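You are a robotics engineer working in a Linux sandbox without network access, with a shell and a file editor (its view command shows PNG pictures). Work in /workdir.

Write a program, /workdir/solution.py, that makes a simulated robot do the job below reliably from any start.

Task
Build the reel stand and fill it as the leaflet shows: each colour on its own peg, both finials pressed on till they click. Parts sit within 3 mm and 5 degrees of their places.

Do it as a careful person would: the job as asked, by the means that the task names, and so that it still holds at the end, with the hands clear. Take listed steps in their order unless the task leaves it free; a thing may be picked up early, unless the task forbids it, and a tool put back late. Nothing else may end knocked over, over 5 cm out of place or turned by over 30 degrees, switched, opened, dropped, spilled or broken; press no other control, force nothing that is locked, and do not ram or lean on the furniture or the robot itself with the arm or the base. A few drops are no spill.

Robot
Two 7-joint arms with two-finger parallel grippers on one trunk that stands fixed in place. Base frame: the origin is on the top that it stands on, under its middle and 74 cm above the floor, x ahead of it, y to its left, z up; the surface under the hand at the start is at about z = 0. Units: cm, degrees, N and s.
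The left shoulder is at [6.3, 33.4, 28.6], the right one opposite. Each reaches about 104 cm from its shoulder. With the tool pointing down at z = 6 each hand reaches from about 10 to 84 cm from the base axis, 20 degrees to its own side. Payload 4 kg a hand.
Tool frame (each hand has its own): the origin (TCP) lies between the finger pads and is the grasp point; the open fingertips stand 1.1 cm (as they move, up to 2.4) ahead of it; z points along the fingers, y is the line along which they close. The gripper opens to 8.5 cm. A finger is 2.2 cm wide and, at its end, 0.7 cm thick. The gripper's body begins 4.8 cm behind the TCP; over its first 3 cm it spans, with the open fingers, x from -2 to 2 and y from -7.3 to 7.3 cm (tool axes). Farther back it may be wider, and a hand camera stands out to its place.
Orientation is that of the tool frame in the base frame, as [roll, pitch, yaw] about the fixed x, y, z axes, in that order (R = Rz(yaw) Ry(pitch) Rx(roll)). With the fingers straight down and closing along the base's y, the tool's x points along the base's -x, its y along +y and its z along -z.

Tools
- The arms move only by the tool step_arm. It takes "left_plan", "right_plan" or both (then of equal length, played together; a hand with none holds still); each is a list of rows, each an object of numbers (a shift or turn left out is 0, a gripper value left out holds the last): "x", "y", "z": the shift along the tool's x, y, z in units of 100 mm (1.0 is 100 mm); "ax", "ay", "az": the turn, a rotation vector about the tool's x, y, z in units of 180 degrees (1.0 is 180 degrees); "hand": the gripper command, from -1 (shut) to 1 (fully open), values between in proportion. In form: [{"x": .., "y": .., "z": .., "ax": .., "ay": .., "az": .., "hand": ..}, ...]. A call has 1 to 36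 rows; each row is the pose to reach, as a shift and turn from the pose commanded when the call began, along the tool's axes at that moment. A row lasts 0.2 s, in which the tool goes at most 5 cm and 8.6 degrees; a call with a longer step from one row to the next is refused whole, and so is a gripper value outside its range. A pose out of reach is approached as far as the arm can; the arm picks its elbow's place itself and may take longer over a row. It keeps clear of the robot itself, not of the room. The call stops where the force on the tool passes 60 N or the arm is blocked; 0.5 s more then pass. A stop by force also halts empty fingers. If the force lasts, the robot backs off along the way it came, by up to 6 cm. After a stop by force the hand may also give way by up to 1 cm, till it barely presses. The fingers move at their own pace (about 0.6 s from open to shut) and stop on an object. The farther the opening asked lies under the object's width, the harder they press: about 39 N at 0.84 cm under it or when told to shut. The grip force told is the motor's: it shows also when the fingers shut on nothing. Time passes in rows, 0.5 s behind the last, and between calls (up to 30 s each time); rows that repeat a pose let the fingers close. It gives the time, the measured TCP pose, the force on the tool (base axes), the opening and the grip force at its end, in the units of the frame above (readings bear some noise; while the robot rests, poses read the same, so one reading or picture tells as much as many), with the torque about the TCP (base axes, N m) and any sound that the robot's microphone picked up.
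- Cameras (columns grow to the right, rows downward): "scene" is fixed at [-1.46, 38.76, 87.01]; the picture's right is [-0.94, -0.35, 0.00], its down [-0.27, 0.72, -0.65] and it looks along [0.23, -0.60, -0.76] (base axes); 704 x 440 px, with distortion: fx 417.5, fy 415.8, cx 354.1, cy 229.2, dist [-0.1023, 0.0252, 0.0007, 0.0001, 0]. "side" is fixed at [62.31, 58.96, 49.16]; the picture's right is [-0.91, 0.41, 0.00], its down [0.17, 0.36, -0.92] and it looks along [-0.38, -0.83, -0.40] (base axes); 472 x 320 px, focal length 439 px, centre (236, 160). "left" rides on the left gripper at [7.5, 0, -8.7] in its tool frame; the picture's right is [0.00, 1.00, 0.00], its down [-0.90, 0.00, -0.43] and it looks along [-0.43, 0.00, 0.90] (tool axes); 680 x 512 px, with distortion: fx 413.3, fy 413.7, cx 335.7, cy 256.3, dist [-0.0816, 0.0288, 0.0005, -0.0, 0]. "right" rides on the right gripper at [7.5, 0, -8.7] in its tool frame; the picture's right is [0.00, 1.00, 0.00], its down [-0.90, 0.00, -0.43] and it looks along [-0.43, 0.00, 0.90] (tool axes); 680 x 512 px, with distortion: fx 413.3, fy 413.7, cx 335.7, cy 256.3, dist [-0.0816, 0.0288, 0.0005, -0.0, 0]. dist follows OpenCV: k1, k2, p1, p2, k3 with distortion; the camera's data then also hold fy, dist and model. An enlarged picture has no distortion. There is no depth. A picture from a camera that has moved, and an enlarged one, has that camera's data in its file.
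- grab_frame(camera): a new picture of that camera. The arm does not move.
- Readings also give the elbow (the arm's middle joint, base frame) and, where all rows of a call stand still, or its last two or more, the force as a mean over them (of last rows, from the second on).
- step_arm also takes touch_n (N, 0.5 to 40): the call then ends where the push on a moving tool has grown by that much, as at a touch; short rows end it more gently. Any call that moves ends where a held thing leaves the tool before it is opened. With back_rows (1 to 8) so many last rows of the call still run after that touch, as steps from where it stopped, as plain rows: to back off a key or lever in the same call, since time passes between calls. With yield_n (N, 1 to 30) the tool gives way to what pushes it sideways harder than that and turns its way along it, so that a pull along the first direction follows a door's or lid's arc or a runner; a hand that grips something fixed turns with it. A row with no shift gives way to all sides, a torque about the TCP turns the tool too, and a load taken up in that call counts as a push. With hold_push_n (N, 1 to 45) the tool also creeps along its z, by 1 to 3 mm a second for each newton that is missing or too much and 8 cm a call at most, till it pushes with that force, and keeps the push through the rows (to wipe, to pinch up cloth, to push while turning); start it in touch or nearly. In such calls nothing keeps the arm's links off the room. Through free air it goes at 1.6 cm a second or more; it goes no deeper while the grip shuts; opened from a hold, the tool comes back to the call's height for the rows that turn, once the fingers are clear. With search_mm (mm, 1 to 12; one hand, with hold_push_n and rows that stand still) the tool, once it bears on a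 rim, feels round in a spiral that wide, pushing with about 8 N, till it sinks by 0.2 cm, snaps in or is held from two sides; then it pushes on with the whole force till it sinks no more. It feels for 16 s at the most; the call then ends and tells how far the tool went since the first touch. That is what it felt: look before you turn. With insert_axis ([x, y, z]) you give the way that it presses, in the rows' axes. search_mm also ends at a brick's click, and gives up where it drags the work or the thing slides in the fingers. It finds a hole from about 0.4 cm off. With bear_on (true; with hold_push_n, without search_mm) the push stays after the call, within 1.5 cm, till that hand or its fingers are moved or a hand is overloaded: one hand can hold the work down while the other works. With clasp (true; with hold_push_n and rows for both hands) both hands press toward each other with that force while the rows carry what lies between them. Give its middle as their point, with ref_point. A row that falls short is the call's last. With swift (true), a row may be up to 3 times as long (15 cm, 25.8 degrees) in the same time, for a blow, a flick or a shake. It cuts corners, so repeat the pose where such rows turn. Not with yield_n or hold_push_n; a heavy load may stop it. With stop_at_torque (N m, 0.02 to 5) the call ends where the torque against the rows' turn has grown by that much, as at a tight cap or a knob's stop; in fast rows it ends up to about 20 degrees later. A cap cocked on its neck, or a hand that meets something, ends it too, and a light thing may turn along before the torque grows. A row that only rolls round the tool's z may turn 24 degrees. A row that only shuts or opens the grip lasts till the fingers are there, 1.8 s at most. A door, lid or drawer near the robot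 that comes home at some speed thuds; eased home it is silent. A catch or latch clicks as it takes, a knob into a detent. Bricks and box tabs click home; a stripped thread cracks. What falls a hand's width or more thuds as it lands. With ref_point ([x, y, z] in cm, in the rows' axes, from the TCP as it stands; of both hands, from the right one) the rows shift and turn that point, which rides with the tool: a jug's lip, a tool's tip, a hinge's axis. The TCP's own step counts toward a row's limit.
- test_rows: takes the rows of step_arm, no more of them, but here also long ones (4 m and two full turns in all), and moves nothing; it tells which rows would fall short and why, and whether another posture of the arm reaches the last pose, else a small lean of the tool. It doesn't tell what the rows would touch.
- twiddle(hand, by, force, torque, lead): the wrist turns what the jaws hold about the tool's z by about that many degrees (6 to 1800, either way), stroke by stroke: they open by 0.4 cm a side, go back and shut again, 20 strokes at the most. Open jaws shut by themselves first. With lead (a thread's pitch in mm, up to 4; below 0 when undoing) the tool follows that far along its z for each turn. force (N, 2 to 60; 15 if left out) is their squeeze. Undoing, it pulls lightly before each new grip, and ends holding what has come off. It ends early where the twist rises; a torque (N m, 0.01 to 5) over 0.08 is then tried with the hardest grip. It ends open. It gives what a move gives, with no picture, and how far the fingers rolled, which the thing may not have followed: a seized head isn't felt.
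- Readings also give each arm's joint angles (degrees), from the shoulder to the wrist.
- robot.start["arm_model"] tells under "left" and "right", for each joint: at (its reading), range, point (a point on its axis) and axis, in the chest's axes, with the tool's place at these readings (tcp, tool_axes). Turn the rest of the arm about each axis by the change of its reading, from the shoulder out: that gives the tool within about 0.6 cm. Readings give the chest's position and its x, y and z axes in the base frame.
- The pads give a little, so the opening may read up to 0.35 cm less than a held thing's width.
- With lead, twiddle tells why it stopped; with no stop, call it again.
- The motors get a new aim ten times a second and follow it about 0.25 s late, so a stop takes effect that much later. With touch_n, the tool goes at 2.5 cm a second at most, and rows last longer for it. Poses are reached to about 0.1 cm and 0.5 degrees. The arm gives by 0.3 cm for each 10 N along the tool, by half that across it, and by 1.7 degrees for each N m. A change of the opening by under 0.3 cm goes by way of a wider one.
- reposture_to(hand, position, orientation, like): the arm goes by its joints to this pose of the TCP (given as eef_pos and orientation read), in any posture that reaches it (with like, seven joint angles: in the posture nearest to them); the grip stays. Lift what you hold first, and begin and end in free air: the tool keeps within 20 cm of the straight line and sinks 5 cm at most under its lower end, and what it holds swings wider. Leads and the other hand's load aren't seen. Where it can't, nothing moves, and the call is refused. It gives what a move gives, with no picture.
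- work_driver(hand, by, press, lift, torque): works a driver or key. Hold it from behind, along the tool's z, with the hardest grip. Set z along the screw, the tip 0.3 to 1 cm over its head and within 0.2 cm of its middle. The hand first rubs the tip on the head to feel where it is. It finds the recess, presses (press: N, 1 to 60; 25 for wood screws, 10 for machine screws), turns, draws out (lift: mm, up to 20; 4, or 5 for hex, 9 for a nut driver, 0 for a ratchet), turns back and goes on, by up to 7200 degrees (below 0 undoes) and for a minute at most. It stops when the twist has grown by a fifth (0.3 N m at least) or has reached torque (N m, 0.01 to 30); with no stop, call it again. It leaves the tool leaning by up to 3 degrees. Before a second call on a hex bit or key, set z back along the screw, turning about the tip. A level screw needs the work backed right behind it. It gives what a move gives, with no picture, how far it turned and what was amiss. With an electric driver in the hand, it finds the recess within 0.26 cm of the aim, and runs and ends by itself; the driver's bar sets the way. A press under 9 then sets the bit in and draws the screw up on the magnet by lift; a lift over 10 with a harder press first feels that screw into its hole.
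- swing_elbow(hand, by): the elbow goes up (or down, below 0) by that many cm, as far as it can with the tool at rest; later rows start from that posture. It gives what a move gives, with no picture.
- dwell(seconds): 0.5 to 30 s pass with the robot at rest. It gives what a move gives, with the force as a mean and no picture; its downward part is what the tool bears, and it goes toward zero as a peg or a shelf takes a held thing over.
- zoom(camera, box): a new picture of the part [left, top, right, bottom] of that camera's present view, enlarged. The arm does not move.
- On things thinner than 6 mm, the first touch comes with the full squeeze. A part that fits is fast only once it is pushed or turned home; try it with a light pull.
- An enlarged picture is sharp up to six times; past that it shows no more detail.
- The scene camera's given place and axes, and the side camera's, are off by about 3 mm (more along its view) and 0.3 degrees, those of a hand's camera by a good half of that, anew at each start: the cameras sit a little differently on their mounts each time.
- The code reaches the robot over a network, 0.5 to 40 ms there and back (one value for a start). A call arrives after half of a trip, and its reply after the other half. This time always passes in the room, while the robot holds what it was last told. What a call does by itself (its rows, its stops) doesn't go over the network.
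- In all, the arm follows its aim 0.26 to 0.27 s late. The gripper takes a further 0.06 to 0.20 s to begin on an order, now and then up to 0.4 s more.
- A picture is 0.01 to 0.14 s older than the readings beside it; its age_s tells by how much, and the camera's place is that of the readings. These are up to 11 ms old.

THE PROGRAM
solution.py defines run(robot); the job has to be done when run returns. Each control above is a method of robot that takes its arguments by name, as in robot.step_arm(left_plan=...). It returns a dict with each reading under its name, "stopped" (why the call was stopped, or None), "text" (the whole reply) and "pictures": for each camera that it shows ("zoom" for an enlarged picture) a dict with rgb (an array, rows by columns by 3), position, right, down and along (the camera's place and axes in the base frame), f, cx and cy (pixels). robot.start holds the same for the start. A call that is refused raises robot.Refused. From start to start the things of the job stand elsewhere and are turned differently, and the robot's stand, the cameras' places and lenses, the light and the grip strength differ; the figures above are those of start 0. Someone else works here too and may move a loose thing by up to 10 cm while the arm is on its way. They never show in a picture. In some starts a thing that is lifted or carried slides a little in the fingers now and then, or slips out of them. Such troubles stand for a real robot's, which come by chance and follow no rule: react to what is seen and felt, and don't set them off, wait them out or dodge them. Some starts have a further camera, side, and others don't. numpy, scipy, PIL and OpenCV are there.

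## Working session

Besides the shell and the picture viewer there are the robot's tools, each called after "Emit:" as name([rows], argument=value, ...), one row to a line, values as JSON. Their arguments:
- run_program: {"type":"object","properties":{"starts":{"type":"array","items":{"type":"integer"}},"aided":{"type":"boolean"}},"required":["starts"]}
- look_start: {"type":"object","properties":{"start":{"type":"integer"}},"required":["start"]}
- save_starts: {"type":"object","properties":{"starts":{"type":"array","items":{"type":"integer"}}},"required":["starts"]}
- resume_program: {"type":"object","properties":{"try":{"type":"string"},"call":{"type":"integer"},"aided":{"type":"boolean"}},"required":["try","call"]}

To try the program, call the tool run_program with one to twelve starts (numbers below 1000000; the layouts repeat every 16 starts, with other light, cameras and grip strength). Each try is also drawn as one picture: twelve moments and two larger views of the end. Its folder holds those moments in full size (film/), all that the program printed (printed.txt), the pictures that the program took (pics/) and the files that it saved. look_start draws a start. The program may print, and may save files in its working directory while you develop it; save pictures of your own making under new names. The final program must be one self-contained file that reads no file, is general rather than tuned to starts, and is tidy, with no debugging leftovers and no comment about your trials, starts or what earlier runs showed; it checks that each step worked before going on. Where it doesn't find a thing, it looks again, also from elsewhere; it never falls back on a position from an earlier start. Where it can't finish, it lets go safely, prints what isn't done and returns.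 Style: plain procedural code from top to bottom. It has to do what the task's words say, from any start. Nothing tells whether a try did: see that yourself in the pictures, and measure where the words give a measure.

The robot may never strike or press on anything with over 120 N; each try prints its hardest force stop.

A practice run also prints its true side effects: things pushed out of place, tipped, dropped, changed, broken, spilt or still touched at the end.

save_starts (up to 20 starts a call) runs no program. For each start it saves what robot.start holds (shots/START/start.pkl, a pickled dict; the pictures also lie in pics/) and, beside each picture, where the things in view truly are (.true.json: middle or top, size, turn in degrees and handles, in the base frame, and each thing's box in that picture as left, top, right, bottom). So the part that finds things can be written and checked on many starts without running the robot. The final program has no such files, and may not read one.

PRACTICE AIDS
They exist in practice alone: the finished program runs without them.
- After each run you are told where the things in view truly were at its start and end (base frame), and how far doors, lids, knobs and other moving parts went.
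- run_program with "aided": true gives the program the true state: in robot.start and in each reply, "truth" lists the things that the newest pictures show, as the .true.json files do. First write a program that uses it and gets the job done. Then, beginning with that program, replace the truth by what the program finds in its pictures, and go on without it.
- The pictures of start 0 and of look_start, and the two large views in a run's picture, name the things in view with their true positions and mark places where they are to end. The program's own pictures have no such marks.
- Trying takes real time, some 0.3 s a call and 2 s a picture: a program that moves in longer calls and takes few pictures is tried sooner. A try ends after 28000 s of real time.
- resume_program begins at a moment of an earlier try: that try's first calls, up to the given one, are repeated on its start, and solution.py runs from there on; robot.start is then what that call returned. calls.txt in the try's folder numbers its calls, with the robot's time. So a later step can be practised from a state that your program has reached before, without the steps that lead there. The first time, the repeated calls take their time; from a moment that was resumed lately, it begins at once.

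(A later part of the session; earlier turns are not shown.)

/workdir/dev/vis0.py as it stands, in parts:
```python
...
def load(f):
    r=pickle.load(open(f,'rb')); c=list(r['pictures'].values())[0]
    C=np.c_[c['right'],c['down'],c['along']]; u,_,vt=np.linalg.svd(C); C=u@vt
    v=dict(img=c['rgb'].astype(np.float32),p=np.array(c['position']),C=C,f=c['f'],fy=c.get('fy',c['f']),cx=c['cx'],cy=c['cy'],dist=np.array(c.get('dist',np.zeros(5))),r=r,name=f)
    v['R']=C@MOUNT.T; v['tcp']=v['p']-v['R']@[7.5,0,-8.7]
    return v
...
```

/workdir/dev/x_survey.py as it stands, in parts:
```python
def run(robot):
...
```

```bash
cd /workdir && cat src/10_geometry.py src/15_parts.py
```

```text
"""Builds the reel stand and fills it as its leaflet shows.

Lengths are in cm and angles in degrees; a pose is a 4 x 4 matrix. The parts are found in the hand
cameras' pictures by fitting their edges, every grasp and way is checked against a model of the arms
and of the room, and every step is checked by sight before the next one begins.
"""
import cv2
import numpy as np
from scipy.optimize import linear_sum_assignment
from scipy.spatial.transform import Rotation

# ------------------------------------------------------------------------------------------ poses


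def shift(x=0.0, y=0.0, z=0.0):
    pose = np.eye(4)
    pose[:3, 3] = x, y, z
    return pose


def turn(x=0.0, y=0.0, z=0.0):
    """The pose turned by this rotation vector."""
    pose = np.eye(4)
    pose[:3, :3] = cv2.Rodrigues(np.radians([x, y, z]))[0]
    return pose


def inverse(pose):
    return np.linalg.inv(pose)


def carry(pose, points):
    return np.asarray(points, float) @ pose[:3, :3].T + pose[:3, 3]


def unit(vectors):
    return vectors / (np.linalg.norm(vectors, axis=-1, keepdims=True) + 1e-12)


def wrap(angle):
    return (angle + 180) % 360 - 180


def bearing(x, y):
    return np.degrees(np.arctan2(y, x))


def turn_of(pose):
    return Rotation.from_matrix(pose[:3, :3]).as_rotvec(degrees=True)


def angle_between(a, b):
    return np.degrees(np.arccos(np.clip(np.sum(unit(np.asarray(a)) * unit(np.asarray(b)), -1), -1, 1)))


def gap_between(a, b):
    return np.linalg.norm(a[:3, 3] - b[:3, 3])


def blend(a, b, share):
    """The pose that lies this share of the straight way from a to b."""
    step = inverse(a) @ b
    return a @ shift(*share * step[:3, 3]) @ turn(*share * turn_of(step))


# ------------------------------------------------------------------------------------------ parts
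# A solid is (middle, half sizes, 1 for an upright cylinder or 0 for a box). An edge sample is (point,
# direction, radius, shade): with a radius it stands for the outline of a round thing about that point,
# and its shade tells which side is the lighter one, if that is known.
# The stand's x runs to the right and its y to the back, as seen from its front.

COLOURS = (("red", "orange", "yellow", "green"),
           ("teal", "blue", "purple", "pink"),
           ("white", "grey", "brown", "black"))
SLOT_X, SLOT_FLOOR, BASE_TOP = 10.5, 0.8, 1.8
STEPS = ((4.0, 7.5), (-1.0, 5.0), (-6.0, 2.5))
POST_Y, POST_TOP, PIN_TOP, PIN_LENGTH = 7.5, 13.5, 16.8, 1.7
PEGS_X = (-6.9, -2.3, 2.3, 6.9)
RAIL_TOP, PEG_TOP, BAR_TOP, REEL_TOP, REEL_RADIUS = 1.2, 4.4, 2.2, 4.4, 1.45
KNOB_Z, KNOB_RADIUS, NECK_RADIUS = 1.9, 1.05, 0.9


def box(x0, x1, y0, y1, z0, z1):
    return [(x0 + x1) / 2, (y0 + y1) / 2, (z0 + z1) / 2, (x1 - x0) / 2, (y1 - y0) / 2, (z1 - z0) / 2, 0]


def cylinder(x, y, radius, z0, z1):
    return [x, y, (z0 + z1) / 2, radius, radius, (z1 - z0) / 2, 1]


def line(a, b, spacing=0.4, radius=0.0, shade=0):
    a, b = np.array(a, float), np.array(b, float)
    count = max(2, int(round(np.linalg.norm(b - a) / spacing)))
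    return np.array([[*a + (i + 0.5) / count * (b - a), *unit(b - a), radius, shade] for i in range(count)])


def oblong(x0, x1, y0, y1, z, shade=0):
    corners = [(x0, y0, z), (x1, y0, z), (x1, y1, z), (x0, y1, z)]
    return np.vstack([line(corners[i - 1], corners[i], 0.5 if size > 6 else 0.25, shade=shade)
                      for i, size in enumerate((y1 - y0, x1 - x0) * 2)])


def ring(x, y, z, radius, count, shade=0):
    return np.array([[x + radius * np.cos(a), y + radius * np.sin(a), z, -np.sin(a), np.cos(a), 0, 0, shade]
                     for a in np.arange(count) * 2 * np.pi / count])


def rod(x, y, radius, z0, z1):
    return np.vstack([line((x, y, z0), (x, y, z1), 0.25, side * radius) for side in (-1, 1)])


def ball(z, radius, count):
    return np.array([[0, 0, z, *unit(np.array([np.cos(a), np.sin(a), 0.8 * np.cos(7 * a)])), radius, 0]
                     for a in np.arange(count) * 2 * np.pi / count])


SOLIDS = {
    "base": np.array([box(-12.5, 12.5, -9.7, 9.7, 0, BASE_TOP)]),
    "cheek": np.array([box(-0.9, 0.9, y - 2.5, 8.5, 0, z) for y, z in STEPS]
                      + [box(-0.9, 0.9, 6.5, 8.5, 0, POST_TOP), cylinder(0, POST_Y, 0.3, POST_TOP, PIN_TOP)]
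                      + [cylinder(0, y, 0.3, z, z + PIN_LENGTH) for y, z in STEPS]),
    "rail": np.array([box(-12, 12, -1.8, 1.8, 0, RAIL_TOP)]
                     + [cylinder(x, 0, 0.275, RAIL_TOP, PEG_TOP) for x in PEGS_X]),
    "bar": np.array([box(-12, 12, -0.9, 0.9, 0, BAR_TOP)]),
    "reel": np.array([cylinder(0, 0, 1.38, 0, REEL_TOP), cylinder(0, 0, REEL_RADIUS, 4.2, REEL_TOP)]),
    "finial": np.array([cylinder(0, 0, KNOB_RADIUS, 0, KNOB_Z + KNOB_RADIUS)]),
}
EDGES = {
    "base": np.vstack([oblong(-12.5, 12.5, -9.7, 9.7, BASE_TOP, 1)]
                      + [oblong(x - 0.96, x + 0.96, -8.56, 8.56, BASE_TOP, -1) for x in (-SLOT_X, SLOT_X)]),
    "cheek": np.vstack([oblong(-0.9, 0.9, y - 2.5, y + 2.5, z) for y, z in STEPS]
                       + [oblong(-0.9, 0.9, 6.5, 8.5, POST_TOP), rod(0, POST_Y, 0.3, POST_TOP, PIN_TOP - 0.3)]
                       + [rod(0, y, 0.3, z, z + PIN_LENGTH - 0.3) for y, z in STEPS]
                       + [line((x, y, low), (x, y, high)) for x in (-0.9, 0.9)
                          for y, low, high in ((-8.5, 0.5, 2.5), (-3.5, 2.5, 5.0), (1.5, 5.0, 7.5),
                                               (6.5, 7.5, POST_TOP), (8.5, 0.5, POST_TOP))]),
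    "rail": np.vstack([oblong(-12, 12, -1.8, 1.8, RAIL_TOP)]
                      + [ring(x, 0, RAIL_TOP, 0.38, 12, -1) for x in (-SLOT_X, SLOT_X)]
                      + [rod(x, 0, 0.275, RAIL_TOP, PEG_TOP - 0.3) for x in PEGS_X]),
    "bar": np.vstack([oblong(-12, 12, -0.9, 0.9, BAR_TOP)]
                     + [ring(x, 0, BAR_TOP, 0.38, 16, -1) for x in (-SLOT_X, SLOT_X)]),
    "reel": np.vstack([ring(0, 0, REEL_TOP, REEL_RADIUS, 40, 1), ring(0, 0, REEL_TOP, 1.35, 40, -1),
                       ring(0, 0, REEL_TOP, 0.52, 20, 1), ring(0, 0, REEL_TOP, 0.39, 20, -1),
                       ring(0, 0, 0.2, 1.39, 32, -1), rod(0, 0, 1.39, 0.5, 3.9)]),
    "finial": np.vstack([ball(KNOB_Z, KNOB_RADIUS, 48), rod(0, 0, NECK_RADIUS, 0.1, 1.3)]),
}
```

```bash
cd /workdir && cat src/20_arms.py
```

```text
# ------------------------------------------------------------------------------------------ arm model

SIDES = {"left": 1, "right": -1}
OTHER = {"left": "right", "right": "left"}
UPPER_ARM, FOREARM, HAND_LENGTH, FULL_OPENING = 42.08, 31.44, 30.95, 8.5
JOINT_LOW = np.array([-165, -35, -170, 14, -120, 14, -167])
JOINT_HIGH = np.array([165, 110, 170, 141, 120, 113, 167])
DOWNWARD = turn(x=180)
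MOUNT = shift(7.5, 0, -8.7) @ turn(y=-25.5) @ turn(z=90)
TRUNK = np.array([cylinder(0, 0, 6.0, 0, 11), box(-11, 5, -4, 4, 6, 13), cylinder(-1, 0, 3.5, 0, 100)]
                 + [cylinder(6, y, 5.0, 0, 22) for y in (-33, 33)]
                 + [cylinder(6, y, 7.5, 21, 34) for y in (-33, 33)])

# What is known of the arms, of the parts, and of the room around them.
ARMS, THINGS, WORLD = {}, [], {}


def shoulder(hand):
    return np.array([6.0, 33.0 * SIDES[hand], 28.6])


def tool_pose(point, heading, pitch=0.0):
    """The tool with its camera toward heading; with a pitch of 25 the camera looks straight down."""
    return shift(*point) @ turn(z=heading) @ turn(y=-pitch) @ DOWNWARD


def postures(hand, poses):
    """Joint angles, elbows and wrists for these tool poses, with the elbow up."""
    wrist = poses[:, :3, 3] - HAND_LENGTH * poses[:, :3, 2]
    reach = wrist - shoulder(hand)
    length = np.linalg.norm(reach, axis=1)
    bend = np.arccos(np.clip((length ** 2 - UPPER_ARM ** 2 - FOREARM ** 2) / (2 * UPPER_ARM * FOREARM), -1, 1))
    swing = np.arctan2(reach[:, 1], reach[:, 0])
    lean = np.arccos(reach[:, 2] / length) - np.arctan2(FOREARM * np.sin(bend), UPPER_ARM + FOREARM * np.cos(bend))
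    outward, up = np.c_[np.cos(swing), np.sin(swing), 0 * swing], np.array([0, 0, 1.0])
    elbow = shoulder(hand) + UPPER_ARM * (np.sin(lean)[:, None] * outward + np.cos(lean)[:, None] * up)
    along = np.sin(lean + bend)[:, None] * outward + np.cos(lean + bend)[:, None] * up
    across = np.cross(up, outward)
    rest = np.stack([np.cross(across, along), across, along], 1) @ poses[:, :3, :3]
    side = SIDES[hand]
    joints = np.c_[-side * swing, lean, 0 * swing, bend, side * np.arctan2(rest[:, 1, 2], rest[:, 0, 2]),
                   np.arccos(np.clip(rest[:, 2, 2], -1, 1)), side * np.arctan2(-rest[:, 2, 1], rest[:, 2, 0])]
    return np.degrees(joints), elbow, wrist


def joint_room(hand, poses):
    """For each pose, how many degrees the tightest joint has left."""
    joints = postures(hand, poses)[0]
    return np.minimum(joints - JOINT_LOW, JOINT_HIGH - joints).min(1)


def fingertip(opening):
    """How far the fingertips stand ahead of the tool's origin."""
    return np.sqrt(5.715 ** 2 - (opening / 2 - 0.5) ** 2) - 3.27


def finger_balls(opening):
    """The fingers and the palm as balls (middle, radius) in the tool's frame."""
    half, tip = opening / 2, fingertip(opening)
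    finger = [[x, half + 0.35, tip - z, 0.35] for x in (-0.8, 0, 0.8) for z in np.linspace(0.3, 3.4, 6)]
    finger += [[x, half + 0.95, tip - z, 0.4] for x in (-0.4, 0.4) for z in np.linspace(1.0, 3.6, 5)]
    for x in (-1, 0, 1):
        finger += [[0.7 * x, half + y, tip - z, 0.7] for y, z in ((0.7, 4.4), (1.7, 4.9))]
        for s in np.linspace(0, 1, 5):
            finger.append([(0.7 + 0.6 * s) * x, (half + 2.6) * (1 - s) + 6.2 * s, tip - 5.2 - 4.5 * s, 0.75])
            finger.append([(0.9 + 0.4 * s) * x, (half + 0.4) * (1 - s) + 1.4 * s, tip - 5.6 - 4.0 * s, 0.7])
    finger = np.array(finger)
    palm = [[0, y, z, 1.7] for y, z in ((-0.8, -6.5), (0.8, -6.5), (-2.6, -8.5), (2.6, -8.5))]
    return np.vstack([finger, finger * [1, -1, 1, 1], palm])


HAND_BALLS = np.array([[0, 0, -z, 4.7] for z in (12.5, 16, 20, 24)]
                      + [[-4.2, y, -z, 1.7] for y in (-0.8, 0.8) for z in (9.2, 11.4)]
                      + [[8.1, 0, -10, 2.7], [5.3, 0, -11.4, 1.5], [0, 0, -28, 6], [0, 0, -31, 7]]
                      + [[5.6, y, -15.5, 3.6] for y in (-2.2, 2.2)])


def part_balls(kind):
    """Balls that fill a part, in its own frame."""
    balls = []
    for solid in SOLIDS[kind]:
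        radius = solid[3:6].min()
        spans = [np.linspace(radius - half, half - radius, int(np.ceil((half - radius) / 0.7)) + 1)
                 for half in solid[3:6]]
        balls += [[*solid[:3] + offset, radius] for offset in np.stack(np.meshgrid(*spans), -1).reshape(-1, 3)]
    return np.array(balls)


def carried_balls(pose, balls):
    return np.c_[carry(pose, balls[:, :3]), balls[:, 3]]


def link_middles(hand, elbows, wrists):
    shares = np.linspace(0, 1, 7)[1:, None, None]
    return np.concatenate([shoulder(hand) + shares[2:] * (elbows - shoulder(hand)),
                           elbows + shares * (wrists - elbows)]).swapaxes(0, 1)


def arm_balls(hand):
    """The whole arm as it stands now."""
    arm, pose = ARMS[hand], hand_pose(hand)
    links = link_middles(hand, arm["elbow"][None], carry(pose, [[0, 0, -HAND_LENGTH]]))[0]
    gripper = np.vstack([HAND_BALLS, [[0, y, z, 3.5] for y in (-4, 4) for z in (-1, -6)]])
    return np.vstack([np.c_[links, np.full(len(links), 6.5)], carried_balls(pose, gripper)])


def distance_to(pose, solids, points):
    """The distance of each point from the nearest of these solids."""
    local = (points - pose[:3, 3]) @ pose[:3, :3]
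    nearest = np.full(points.shape[:-1], np.inf)
    for solid in solids:
        x, y, z = (np.abs(local[..., i] - solid[i]) for i in range(3))
        outside = [np.hypot(x, y) - solid[3], z - solid[5]] if solid[6] else [x - solid[3], y - solid[4], z - solid[5]]
        distance = np.sqrt(sum(np.maximum(o, 0) ** 2 for o in outside)) + np.minimum(np.maximum.reduce(outside), 0)
        nearest = np.minimum(nearest, distance)
    return nearest


def bodies(but=()):
    """Pose and solids of every part that stands or lies somewhere."""
    return [(thing["pose"], SOLIDS[thing["kind"]]) for thing in THINGS
            if thing["state"] in ("loose", "placed") and not any(thing is one for one in but)]


def clearance(hand, poses, opening, load=None, but=()):
    """For each pose, how near arm, hand and load come to anything (6 at most)."""
    balls = np.vstack([finger_balls(opening), HAND_BALLS] + ([] if load is None else [load]))
    _, elbows, wrists = postures(hand, poses)
    links = link_middles(hand, elbows, wrists)
    points = np.concatenate([balls[:, :3] @ poses[:, :3, :3].swapaxes(1, 2) + poses[:, None, :3, 3], links], 1)
    radii = np.broadcast_to(np.r_[balls[:, 3], np.full(links.shape[1], 6.5)], points.shape[:2])
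    gaps = np.where(radii > 0.45, np.minimum(points[..., 2] - radii, 6.0), 6.0)
    obstacles = bodies(but) + WORLD["room"] + [(np.eye(4), solid[None]) for solid in TRUNK]
    obstacles += [(np.eye(4), np.array([cylinder(x, y, r, z - 0.8 * r, z + 0.8 * r)]))
                  for x, y, z, r in arm_balls(OTHER[hand]) if OTHER[hand] not in but]
    for pose, solids in obstacles:
        middles, spans = carry(pose, solids[:, :3]), solids[:, 3:6] @ np.abs(pose[:3, :3]).T
        low, high, slack = (middles - spans).min(0), (middles + spans).max(0), radii + gaps.min(1, keepdims=True)
        near = np.logical_and.reduce([(points[..., i] + slack > low[i]) & (points[..., i] - slack < high[i])
                                      for i in range(3)])
        gaps[near] = np.minimum(gaps[near], distance_to(pose, solids, points[near]) - radii[near])
    return gaps.min(1)


# ------------------------------------------------------------------------------------------ moving


def note(reply):
    """Takes the readings of a reply into what is known of the arms."""
    for hand, arm in ARMS.items():
        arm["reading"] = shift(*reply[hand + "_eef_pos"])
        arm["reading"][:3, :3] = Rotation.from_euler("xyz", reply[hand + "_orientation"], degrees=True).as_matrix()
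        arm.update(joints=np.array(reply[hand + "_joint angles"]), elbow=np.array(reply[hand + "_elbow"]),
                   opening=reply[hand + "_grip_width"], force=np.array(reply[hand + "_wrist_force"]))
    return reply


def hand_pose(hand):
    """The tool's pose in the frame in which its camera sees the parts."""
    return shift(*-ARMS[hand]["bias"]) @ ARMS[hand]["reading"]


def follow(robot, hand, poses, opening=None, **options):
    """Moves through these poses, one to a row, and gives the last reply."""
    arm = ARMS[hand]
    for first in range(0, len(poses), 36):
        rows = []
        for pose in poses[first:first + 36]:
            aim = shift(*arm["bias"]) @ pose
            step = inverse(arm["aim"]) @ aim
            rows.append(dict(zip(("x", "y", "z", "ax", "ay", "az"), np.r_[step[:3, 3] / 10, turn_of(step) / 180].tolist())))
            if opening is not None:
                rows[-1]["hand"] = float(np.clip(2 * opening / FULL_OPENING - 1, -1, 1))
        reply = note(robot.step_arm(**{hand + "_plan": rows}, **options))
        short = gap_between(aim, arm["reading"]) > 1.5 or np.linalg.norm(turn_of(inverse(aim) @ arm["reading"])) > 4
        if reply["stopped"] or short:
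            arm["aim"] = arm["reading"]
            break
        arm["aim"] = aim
    return reply


def aimed_pose(hand):
    return shift(*-ARMS[hand]["bias"]) @ ARMS[hand]["aim"]


def paced(poses, pace):
    """Rows along a chain of poses that start and end gently and go pace cm a row at most."""
    costs = [max(gap_between(a, b) / pace, np.linalg.norm(turn_of(inverse(a) @ b)) / min(8.0, 4 * pace))
             for a, b in zip(poses, poses[1:])]
    marks = np.r_[0, np.cumsum(np.array(costs) + 1e-6)]
    count = 1
    while True:
        speeds = np.minimum(1, np.minimum(np.arange(count) + 0.7, np.arange(count)[::-1] + 0.5) / 3)
        if speeds.sum() >= marks[-1]:
            break
        count += 1
    places = np.interp(np.cumsum(speeds) / speeds.sum() * marks[-1], marks, np.arange(len(marks)))
    before = np.minimum(places.astype(int), len(poses) - 2)
    return [blend(poses[i], poses[i + 1], place - i) for i, place in zip(before, places)]


def glide(robot, hand, goal, pace=2.0, **options):
    """Moves straight to the goal."""
    return follow(robot, hand, paced([aimed_pose(hand), goal], pace), **options)


def set_opening(robot, hand, opening):
    return follow(robot, hand, [aimed_pose(hand)] * 3, opening)


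def settle(robot, hand, goal, like=None):
    """Goes to a pose by the joints, which ends more exactly than rows do. False if the arm can't."""
    arm = ARMS[hand]
    aim = shift(*arm["bias"]) @ goal
    try:
        reply = note(robot.reposture_to(
            hand=hand, position=aim[:3, 3].tolist(), like=(arm["joints"] if like is None else like).tolist(),
            orientation=Rotation.from_matrix(aim[:3, :3]).as_euler("xyz", degrees=True).tolist()))
    except robot.Refused:
        return False
    arm["aim"] = arm["reading"] if reply["stopped"] else aim
    return not reply["stopped"]


def to_polar(hand, pose, last_joint):
    """A pose as bearing and distance from the arm's foot, height, two tilts, and spin as the wrist counts it."""
    x, y, _ = pose[:3, 3] - shoulder(hand)
    local = turn(z=-bearing(x, y)) @ pose
    tilt = unit(np.cross([0, 0, -1.0], local[:3, 2])) * angle_between([0, 0, -1.0], local[:3, 2])
    spin = bearing(*(turn(*-tilt) @ local)[:2, 0])
    near = -SIDES[hand] * last_joint
    return np.array([bearing(x, y), np.hypot(x, y), pose[2, 3], tilt[0], tilt[1], near + wrap(spin - near)])


def from_polar(hand, polar):
    return (shift(*shoulder(hand)[:2]) @ turn(z=polar[0]) @ shift(polar[1], 0, polar[2])
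            @ turn(polar[3], polar[4]) @ turn(z=polar[5]) @ DOWNWARD)


def load_balls(hand):
    thing = ARMS[hand]["holds"]
    return None if thing is None else carried_balls(thing["in_hand"], part_balls(thing["kind"]))


def plan_way(hand, goal):
    """Legs (up, over, down) of the lowest way to the goal that is free, or None."""
    start, opening, load = aimed_pose(hand), ARMS[hand]["opening"], load_balls(hand)
    a = to_polar(hand, start, ARMS[hand]["joints"][6])
    b = to_polar(hand, goal, postures(hand, goal[None])[0][0, 6])
    ends = np.minimum(clearance(hand, np.array([start, goal]), opening, load), 0.4) - 0.3
    least_room = min(joint_room(hand, start[None])[0] - 1, -3)
    count = int(max(gap_between(start, goal) / 2, np.abs(b - a)[[0, 3, 4, 5]].max() / 6)) + 2
    shares = np.linspace(0, 1, count)
    detours = sorted(((rise, bulge) for rise in range(0, 36, 4) for bulge in (0, 8, -8, 16, -16)),
                     key=lambda detour: detour[0] + 1.5 * abs(detour[1]))
    best = (0.3, None)
    for rise, bulge in detours:
        over = a + shares[:, None] * (b - a)
        over[:, 1] += bulge * np.sin(np.pi * shares)
        over[:, 2] = max(a[2], b[2]) + rise
        up, down = (np.linspace(p, q, int(abs(q[2] - p[2]) / 2) + 2) for p, q in ((a, over[0]), (over[-1], b)))
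        legs = [np.array([from_polar(hand, polar) for polar in leg]) for leg in (up, over, down)]
        if joint_room(hand, np.concatenate(legs)).min() < least_room:
            continue
        gap = clearance(hand, legs[1], opening, load).min()
        if gap > best[0] and all(clearance(hand, legs[i], opening, load).min() >= ends[i // 2] for i in (0, 2)):
            best = (gap, legs)
            if gap >= 2:
                break
    return best[1]


def travel(robot, hand, goal):
    """Goes to the goal on a free way. False if there is none, or if the arm doesn't arrive."""
    legs = plan_way(hand, goal)
    if legs is None:
        return False
    pace = 4.0 if ARMS[hand]["holds"] is None else 3.0
    reply = follow(robot, hand, [row for leg in legs for row in paced(leg, pace)])
    return not reply["stopped"] and gap_between(hand_pose(hand), goal) < 1.0
```

```bash
cd /workdir && cat src/30_pictures.py src/80_begin.py dev/build.py dev/wrap.py dev/x_survey.py
```

```text
# ------------------------------------------------------------------------------------------ pictures


def make_view(hand, picture):
    told = shift(*picture["position"])
    told[:3, :3] = Rotation.from_matrix(np.c_[picture["right"], picture["down"], picture["along"]]).as_matrix()
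    view = {"hand": hand, "rgb": np.ascontiguousarray(picture["rgb"], np.uint8), "told": told,
            "focal": np.array([picture["f"], picture.get("fy", picture["f"])]),
            "middle": np.array([picture["cx"], picture["cy"]]), "dist": np.array(picture.get("dist", np.zeros(5)), float),
            "opening": ARMS[hand]["opening"], "other_arm": arm_balls(OTHER[hand])}
    return calibrated(view)


def calibrated(view):
    arm = ARMS[view["hand"]]
    view["camera"] = shift(*arm["offset"]) @ view["told"] @ arm["mount"]
    view["tool"] = shift(*arm["offset"]) @ view["told"] @ inverse(MOUNT)
    return view


def look(robot, hand):
    """A picture of this hand's camera, once the arm is at rest."""
    note(robot.dwell(seconds=0.5))
    view = make_view(hand, robot.grab_frame(camera=hand)["pictures"][hand])
    ARMS[hand]["bias"] = ARMS[hand]["reading"][:3, 3] - view["tool"][:3, 3]
    return view


def look_closer(robot, view, points):
    """An enlarged picture of the part of the present view that holds these points."""
    height, width = view["rgb"].shape[:2]
    size = np.array([width, height])
    pixels = np.clip(project(view, points), 0, size)
    half = size / 2 * np.clip(((pixels.max(0) - pixels.min(0) + 30) / size).max(), 0.25, 1)
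    middle = np.clip((pixels.max(0) + pixels.min(0)) / 2, half, size - half)
    reply = robot.zoom(camera=view["hand"], box=np.r_[middle - half, middle + half].astype(int).tolist())
    return make_view(view["hand"], reply["pictures"]["zoom"])


def to_pixels(view, points):
    """Pixels of points given in the camera's frame."""
    depth = np.maximum(points[..., 2], 0.01)
    x, y = np.clip(points[..., 0] / depth, -3, 3), np.clip(points[..., 1] / depth, -3, 3)
    k1, k2, p1, p2, k3 = view["dist"]
    square = np.minimum(x * x + y * y, 1.6)
    gain = 1 + square * (k1 + square * (k2 + square * k3))
    return np.stack([x * gain + 2 * p1 * x * y + p2 * (square + 2 * x * x),
                     y * gain + p1 * (square + 2 * y * y) + 2 * p2 * x * y], -1) * view["focal"] + view["middle"]


def project(view, points):
    return to_pixels(view, carry(inverse(view["camera"]), points))


def in_picture(view, pixels, border=4):
    height, width = view["rgb"].shape[:2]
    return (pixels >= border).all(-1) & (pixels < np.array([width, height]) - 1 - border).all(-1)


def sample(image, pixels, method=cv2.INTER_LINEAR):
    grid = pixels.reshape(-1, pixels.shape[-2], 2).astype(np.float32)
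    values = cv2.remap(image, grid, None, method, borderMode=cv2.BORDER_REPLICATE)
    return values.reshape(pixels.shape[:-1] + image.shape[2:]).astype(np.float32)


def behind_solids(eye, points, pose, solids, margin):
    """Which points these solids, grown by the margin, hide from the eye."""
    back = inverse(pose)
    start = carry(back, points)
    ray = carry(back, eye) - start
    ray = np.where(np.abs(ray) < 1e-9, 1e-9, ray)
    hidden = np.zeros(len(points), bool)
    for solid in solids:
        offset, half = start - solid[:3], solid[3:6] + margin
        bounds = np.stack([(-half - offset) / ray, (half - offset) / ray])
        enter, leave = bounds.min(0).max(1), bounds.max(0).min(1)
        if solid[6]:
            a, b = (ray[:, :2] ** 2).sum(1), (ray[:, :2] * offset[:, :2]).sum(1)
            root = np.sqrt(np.maximum(b * b - a * ((offset[:, :2] ** 2).sum(1) - half[0] ** 2), 0))
            enter, leave = np.maximum(enter, (-b - root) / a), np.minimum(leave, (-b + root) / a)
        hidden |= np.maximum(enter, 0) < np.minimum(leave, 1)
    return hidden


def behind_balls(eye, points, balls):
    ray, middles = points - eye, balls[:, :3] - eye
    along, square = ray @ middles.T, (ray ** 2).sum(1)[:, None]
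    share = np.clip(along / square, 0, 1)
    return ((middles ** 2).sum(1) - 2 * share * along + share ** 2 * square < balls[:, 3] ** 2).any(1)


def in_sight(view, points, others):
    """Which points lie in the picture and behind neither the robot nor the other bodies."""
    eye = view["camera"][:3, 3]
    fingers = carried_balls(view["tool"], finger_balls(view["opening"]) + [0, 0, 0, 0.13])
    shown = in_picture(view, project(view, points)) & ~behind_balls(eye, points, np.vstack([fingers, view["other_arm"]]))
    for pose, solids, margin in others + [(np.eye(4), TRUNK, -0.3)]:
        shown[shown] = ~behind_solids(eye, points[shown], pose, solids, margin)
    return shown


# ------------------------------------------------------------------------------------------ fitting edges


def edge_points(edges, pose):
    """Points and directions of edge samples in a camera's frame, given the part's pose in that frame."""
    points, directions = carry(pose, edges[:, :3]), edges[:, 3:6] @ pose[:3, :3].T
    return points + edges[:, 6:7] * unit(np.cross(points, directions)), directions


def shown_edges(view, kind, pose, others):
    """The edge samples of a part that this view should show."""
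    edges = EDGES[kind]
    points = carry(view["camera"], edge_points(edges, inverse(view["camera"]) @ pose)[0])
    others = [(place, solids, 0.04) for place, solids in others]
    if kind == "finial":
        knob = np.r_[carry(pose, [0, 0, KNOB_Z]), KNOB_RADIUS - 0.03][None]
        neck = np.array([cylinder(0, 0, NECK_RADIUS, 0, KNOB_Z)])
        return edges[in_sight(view, points, others + [(pose, neck, -0.03)])
                     & ~behind_balls(view["camera"][:3, 3], points, knob)]
    return edges[in_sight(view, points, others + [(pose, SOLIDS[kind], -0.015)])]


def find_edges(view, edges, pose, reach):
    """For each sample the picture's edge within reach (pixels): its pixel, its normal and its strength."""
    points, directions = edge_points(edges, pose)
    pixels = to_pixels(view, points)
    along = unit(to_pixels(view, points + 0.01 * directions) - pixels)
    normals = np.c_[along[:, 1], -along[:, 0]]
    steps = np.arange(-np.ceil(reach) - 1.5, np.ceil(reach) + 1.6, 0.5)
    grid = pixels[:, None] + steps[None, :, None] * normals[:, None]
    profile = np.sqrt(sum(sample(view["rgb"], grid + side * along[:, None], cv2.INTER_CUBIC)
                          for side in (-1.5, -0.5, 0.5, 1.5)) / 4 + 10)
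    slope, steps = profile[:, 3:] - profile[:, :-3], steps[3:] - 0.75
    strength = np.linalg.norm(slope, axis=2) * (edges[:, 7:8] * slope.sum(2) >= 0)
    before, peak, after = strength[:, :-2], strength[:, 1:-1], strength[:, 2:]
    merit = np.minimum(peak, 2.5) * ((peak >= before) & (peak > after)) / (1 + (steps[1:-1] / reach) ** 2)
    rows, best = np.arange(len(edges)), merit.argmax(1)
    before, peak, after = before[rows, best], peak[rows, best], after[rows, best]
    offsets = steps[1:-1][best] + 0.25 * np.clip((after - before) / (2 * peak - before - after + 1e-6), -1, 1)
    return pixels + offsets[:, None] * normals, normals, np.where(merit[rows, best] > 0, peak, 0)


def fit_edges(sightings, spread, reaches):
    """Finds the numbers (near zero, by spread) that lay edges best on pictures.

    A sighting is (view, edges, function from the numbers to the edges' pose in the camera's frame); reaches
    are the distances in cm over which edges are sought, round by round. Gives the numbers, their
    uncertainty, and the share and the count of the samples that lie on an edge.
    """
    sightings = [sighting for sighting in sightings if len(sighting[1])]
    spread = np.array(spread, float)
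    free = np.flatnonzero(spread)
    numbers, doubt = np.zeros(len(spread)), spread.copy()
    if not sightings:
        return numbers, doubt, 0.0, 0
    scales = [view["focal"][0] / np.median(carry(place(numbers), edges[:, :3])[:, 2]) for view, edges, place in sightings]
    for reach in reaches:
        found = [find_edges(view, edges, place(numbers), max(2.0, reach * scale))
                 for (view, edges, place), scale in zip(sightings, scales)]

        def misses(values):
            return np.concatenate([((to_pixels(view, edge_points(edges, place(values))[0]) - pixels) * normals).sum(1)
                                   for (view, edges, place), (pixels, normals, _) in zip(sightings, found)])

        trust = np.clip((np.concatenate([strength for _, _, strength in found]) - 0.2) / 0.6, 0, 1)
        scale = np.concatenate([np.full(len(edges), s) for (_, edges, _), s in zip(sightings, scales)])
        miss = misses(numbers)
        slopes = np.stack([(misses(numbers + 1e-3 * np.eye(len(spread))[i]) - miss) / 1e-3 for i in free], 1)
        noise, change = np.maximum(0.6, 0.02 * scale), np.zeros(len(free))
        for narrowing in (1, 0.5, 0.3, 0.2, 0.2):
            width = np.maximum(noise, narrowing * reach * scale)
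            weights = trust / (1 + ((miss + slopes @ change) / width) ** 2) ** 1.5 / noise ** 2
            normal = slopes.T @ (slopes * weights[:, None]) + np.diag(spread[free] ** -2.0)
            change = -np.linalg.solve(normal, slopes.T @ (weights * miss) + numbers[free] / spread[free] ** 2)
        numbers[free] += change
    doubt[free] = np.sqrt(np.diag(np.linalg.inv(normal)))
    hits = trust * (np.abs(misses(numbers)) < np.maximum(1.0, 0.04 * scale))
    return numbers, doubt, hits.mean(), hits.sum()


def nudged(pose, numbers, pivot):
    """The pose shifted and turned along the axes of the pivot frame."""
    return pivot @ shift(*numbers[:3]) @ turn(*numbers[3:6]) @ inverse(pivot) @ pose


def fit_parts(views, parts, others, pivot, spread, reaches):
    """Fits parts (kind, pose) that move as one. Gives their motion, its doubt, and the share and count of hits."""
    motion = np.eye(4)
    for rounds in (reaches, reaches[-2:]):
        sightings = []
        for view in views:
            back = inverse(view["camera"])
            for kind, pose in parts:
                mates = [(motion @ place, SOLIDS[mate]) for mate, place in parts if place is not pose]
                sightings.append((view, shown_edges(view, kind, motion @ pose, others + mates),
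                                  lambda numbers, back=back, pose=motion @ pose, pivot=motion @ pivot:
                                  back @ nudged(pose, numbers, pivot)))
        numbers, doubt, share, count = fit_edges(sightings, spread, rounds)
        motion = nudged(motion, numbers, motion @ pivot)
    return motion, doubt, share, count

def begin(reply):
    THINGS.clear()
    WORLD.update(room=[], views=[])
    for hand in SIDES:
        ARMS[hand] = {"bias": np.zeros(3), "offset": np.zeros(3), "mount": np.eye(4), "holds": None}
    note(reply)
    for arm in ARMS.values():
        arm["aim"] = arm["home"] = arm["reading"]
"""build.py [final | extra.py]: src/*.py -> core.py and solution.py"""
import glob,sys,re
src='\n\n\n'.join(open(f).read().strip('\n') for f in sorted(glob.glob('/workdir/src/*.py')))+'\n'
open('/workdir/dev/core.py','w').write(src+"\ndef dbg(*a):\n    if VERBOSE: print('  #',*['%.2f' % v if isinstance(v, float) else v for v in a])\nVERBOSE=True\n")
if sys.argv[1:]==['final']:
    src=re.sub(r'^ *dbg\(.*\n','',src,flags=re.M)
else:
    src+=''.join(open(f).read() for f in sys.argv[1:])+open('/workdir/dev/wrap.py').read()
compile(src,'solution.py','exec')
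open('/workdir/solution.py','w').write(src)


# ---- practice wrapper (not part of the final program)
import pickle as _pickle, time as _time, sys as _sys
_run = run
class _Rec:
    def __init__(s, robot):
        s.r = robot; s.start = robot.start; s.Refused = robot.Refused; s.n = 0
        s.f = open('log.pkl', 'wb'); s.t = open('trace.txt', 'w'); s.put('start', {}, robot.start)
    def put(s, name, kw, r):
        q = r
        if isinstance(r, dict):
            q = dict(r); q['pictures'] = {c: dict(p, rgb=cv2.imencode('.png', p['rgb'])[1]) for c, p in r['pictures'].items()}
        _pickle.dump((name, kw, q), s.f); s.f.flush()
    def __getattr__(s, name):
        def call(**kw):
            s.n += 1
            who = '/'.join(_sys._getframe(i).f_code.co_name for i in (3, 2, 1))
            try: r = getattr(s.r, name)(**kw)
            except s.r.Refused as e:
                s.put(name, kw, str(e)); s.t.write('%d %s %s REFUSED %s\n' % (s.n, who, name, e)); raise
            s.put(name, kw, r)
            h = kw.get('hand') or kw.get('camera') or ('left' if 'left_plan' in kw else 'right' if 'right_plan' in kw else s.__dict__.get('h', 'left')); s.h = h
            if 'time' in r:
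                extra = [l for l in r['text'].split('\n') if not l.startswith(('left', 'right', 'chest', 'time'))]
                s.t.write('%d t%.0f %s %s p%s F%s w%.2f g%.0f J%s %s %s\n' % (s.n, r['time'], who, h[0], r[h+'_eef_pos'], r[h+'_wrist_force'], r[h+'_grip_width'], r[h+'_grip_force'], [round(v) for v in r[h+'_joint angles']], r['stopped'] or '', extra or ''))
            else: s.t.write('%d %s %s %s\n' % (s.n, who, name, h[0]))
            s.t.flush()
            return r
        return call
def run(robot):
    global _REC
    np.set_printoptions(precision=2, suppress=True, linewidth=200)
    _REC = _Rec(robot); t = _time.time(); c = _time.process_time()
    try: _run(_REC)
    finally: print('real %.0f s, cpu %.0f s' % (_time.time()-t, _time.process_time()-c))
def dbg(*a):
    _REC.t.write('   # ' + ' '.join('%.2f' % v if isinstance(v, float) else str(v) for v in a) + '\n'); _REC.t.flush()
def run(robot):
    begin(robot.start)
    B=[t for t in robot.start['truth'] if 'base' in t['name']][0]['centre']
    def go(h,T):
        ok=travel(robot,h,T)
        if not ok: print('failed',h,T[:3,3],joint_room(h,T[None]),clearance(h,T[None],8.5))
        return ok
    h='left'
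    for dy,hd,pt in ((22,90,0),(40,90,10),(22,0,10)):
        if go(h,tool_pose((34,B[1]+dy,38),hd,pt)): look(robot,h)
    go(h,tool_pose((14,62,44),75,0))
    h='right'
    y0=min(ARMS[h]['reading'][1,3]+8,-24)
    for y in (y0,y0+22):
        if go(h,tool_pose((36,y,38),90,8)): look(robot,h)
    if go(h,tool_pose((40,B[1]-20,36),0,15)): look(robot,h)
    if go(h,tool_pose((38,B[1]-12,36),-100,5)): look(robot,h)
```

```bash
cd /workdir && cat > dev/logs.py <<'EOF'
"""helpers to read practice logs"""
import pickle, cv2, numpy as np, glob
def read(run):
    f=open(('/workdir/runs/%s/log.pkl'%run) if not run.startswith('/') else run,'rb'); out=[]
    while True:
        try: name,kw,r=pickle.load(f)
        except EOFError: break
        out.append((name,kw,r))
    return out
def dec(r):
    if not isinstance(r,dict): return r
    q=dict(r); q['pictures']={c:dict(p,rgb=cv2.imdecode(p['rgb'],1)) for c,p in r['pictures'].items()}
    return q
def save(path,rgb): cv2.imwrite(path,np.ascontiguousarray(np.clip(rgb,0,255).astype(np.uint8)[...,::-1]))
def montage(ims,cols,scale=1.0):
    h=max(i.shape[0] for i in ims); w=max(i.shape[1] for i in ims)
    rows=(len(ims)+cols-1)//cols
    M=np.zeros((rows*h,cols*w,3),np.uint8)
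    for k,i in enumerate(ims): M[k//cols*h:k//cols*h+i.shape[0],k%cols*w:k%cols*w+i.shape[1]]=i
    return cv2.resize(M,None,fx=scale,fy=scale,interpolation=cv2.INTER_AREA) if scale!=1 else M
def survey_run(n): return ('008_start%d' if n<12 else '009_start%d')%n
EOF
cd dev && python3 -c "
from logs import *
for n in (0,4):
    L=[dec(r) for nm,kw,r in read(survey_run(n))]
    ims=[p['rgb'] for r in L for c,p in r['pictures'].items() if c in('left','right')]
    save('/workdir/view/s%d.png'%n,montage(ims,3,0.8))
"; ls ../runs/008_start0
```

```text
calls.txt
film
film.png
log.pkl
pics
printed.txt
solution.py
trace.txt
```

View /workdir/view/s0.png

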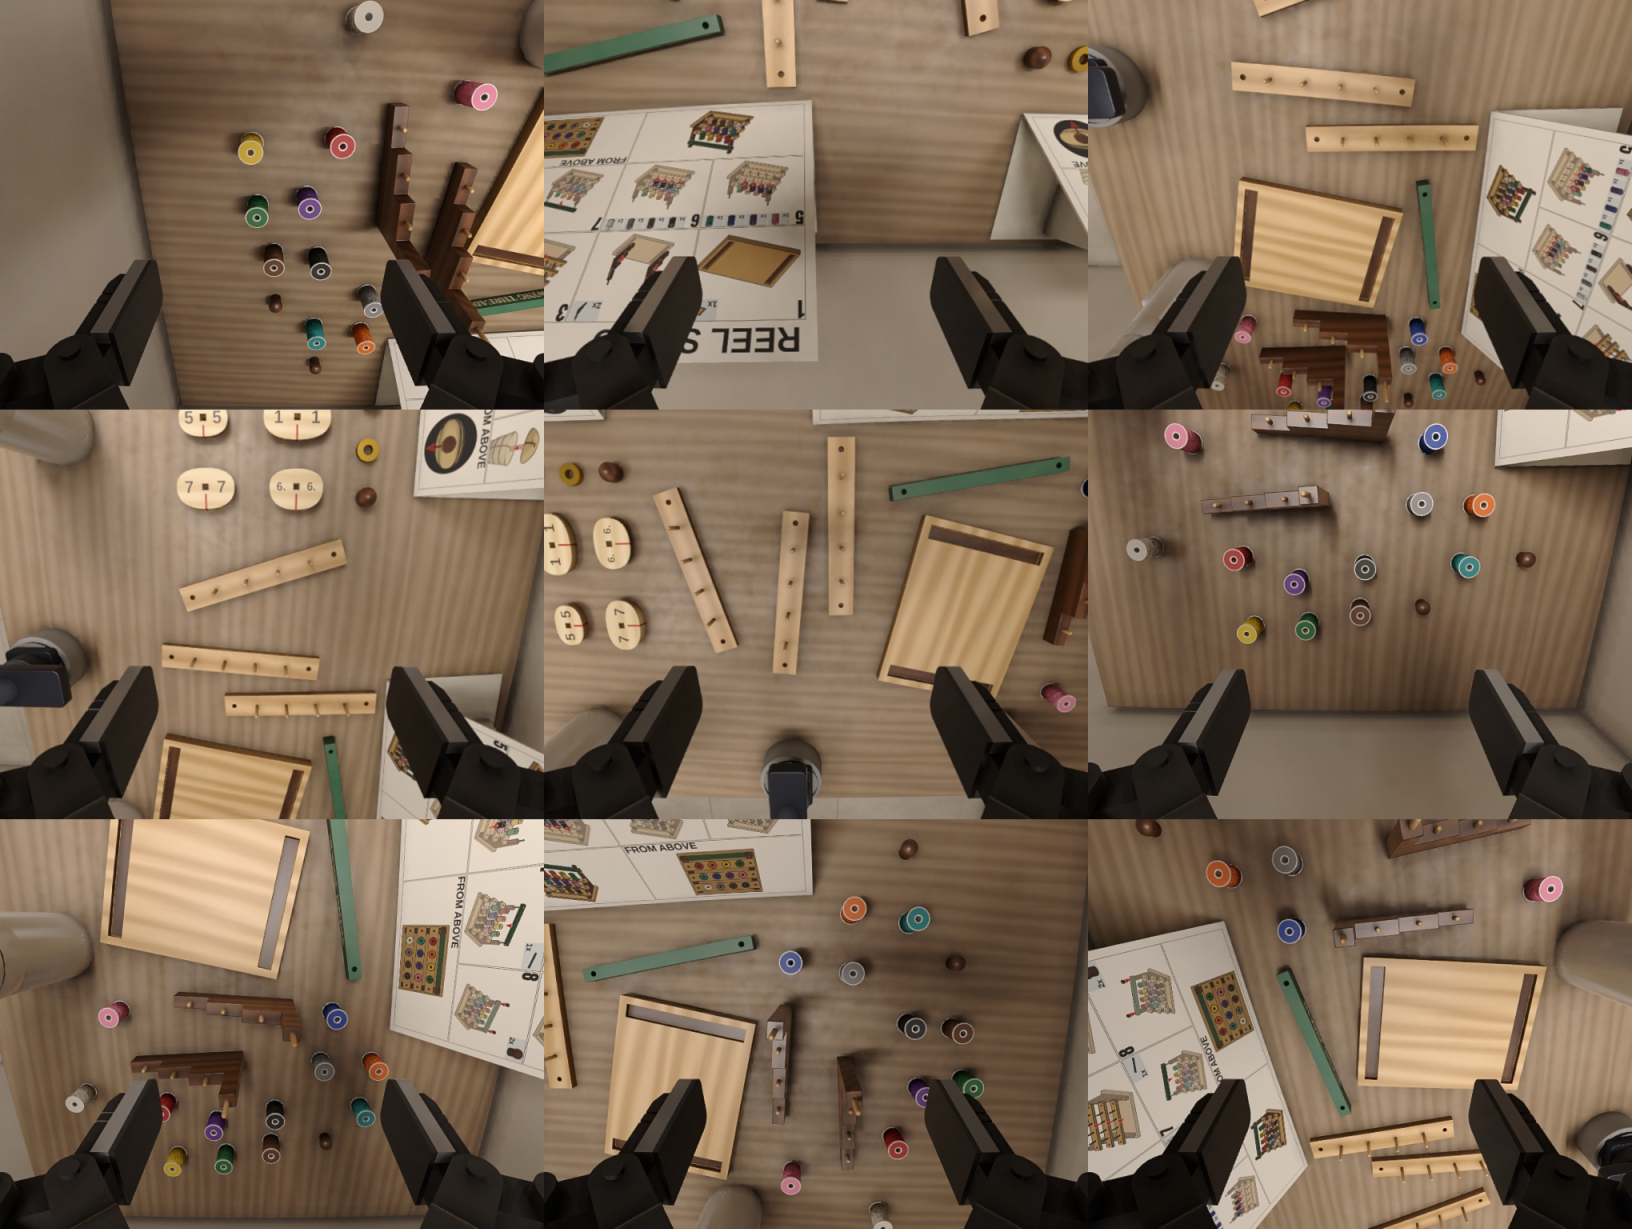

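```bash
cd /workdir/dev && python3 -c "
from logs import *
ims=[]
for n in range(16):
    L=[r for nm,kw,r in read(survey_run(n))]
    P=[p for r in L for c,p in r['pictures'].items() if c in('left','right')]
    ims.append(cv2.imdecode(P[6]['rgb'],1))
save('/workdir/view/s_all.png',montage(ims,4,0.62))
"
```

```text
(no output)
```

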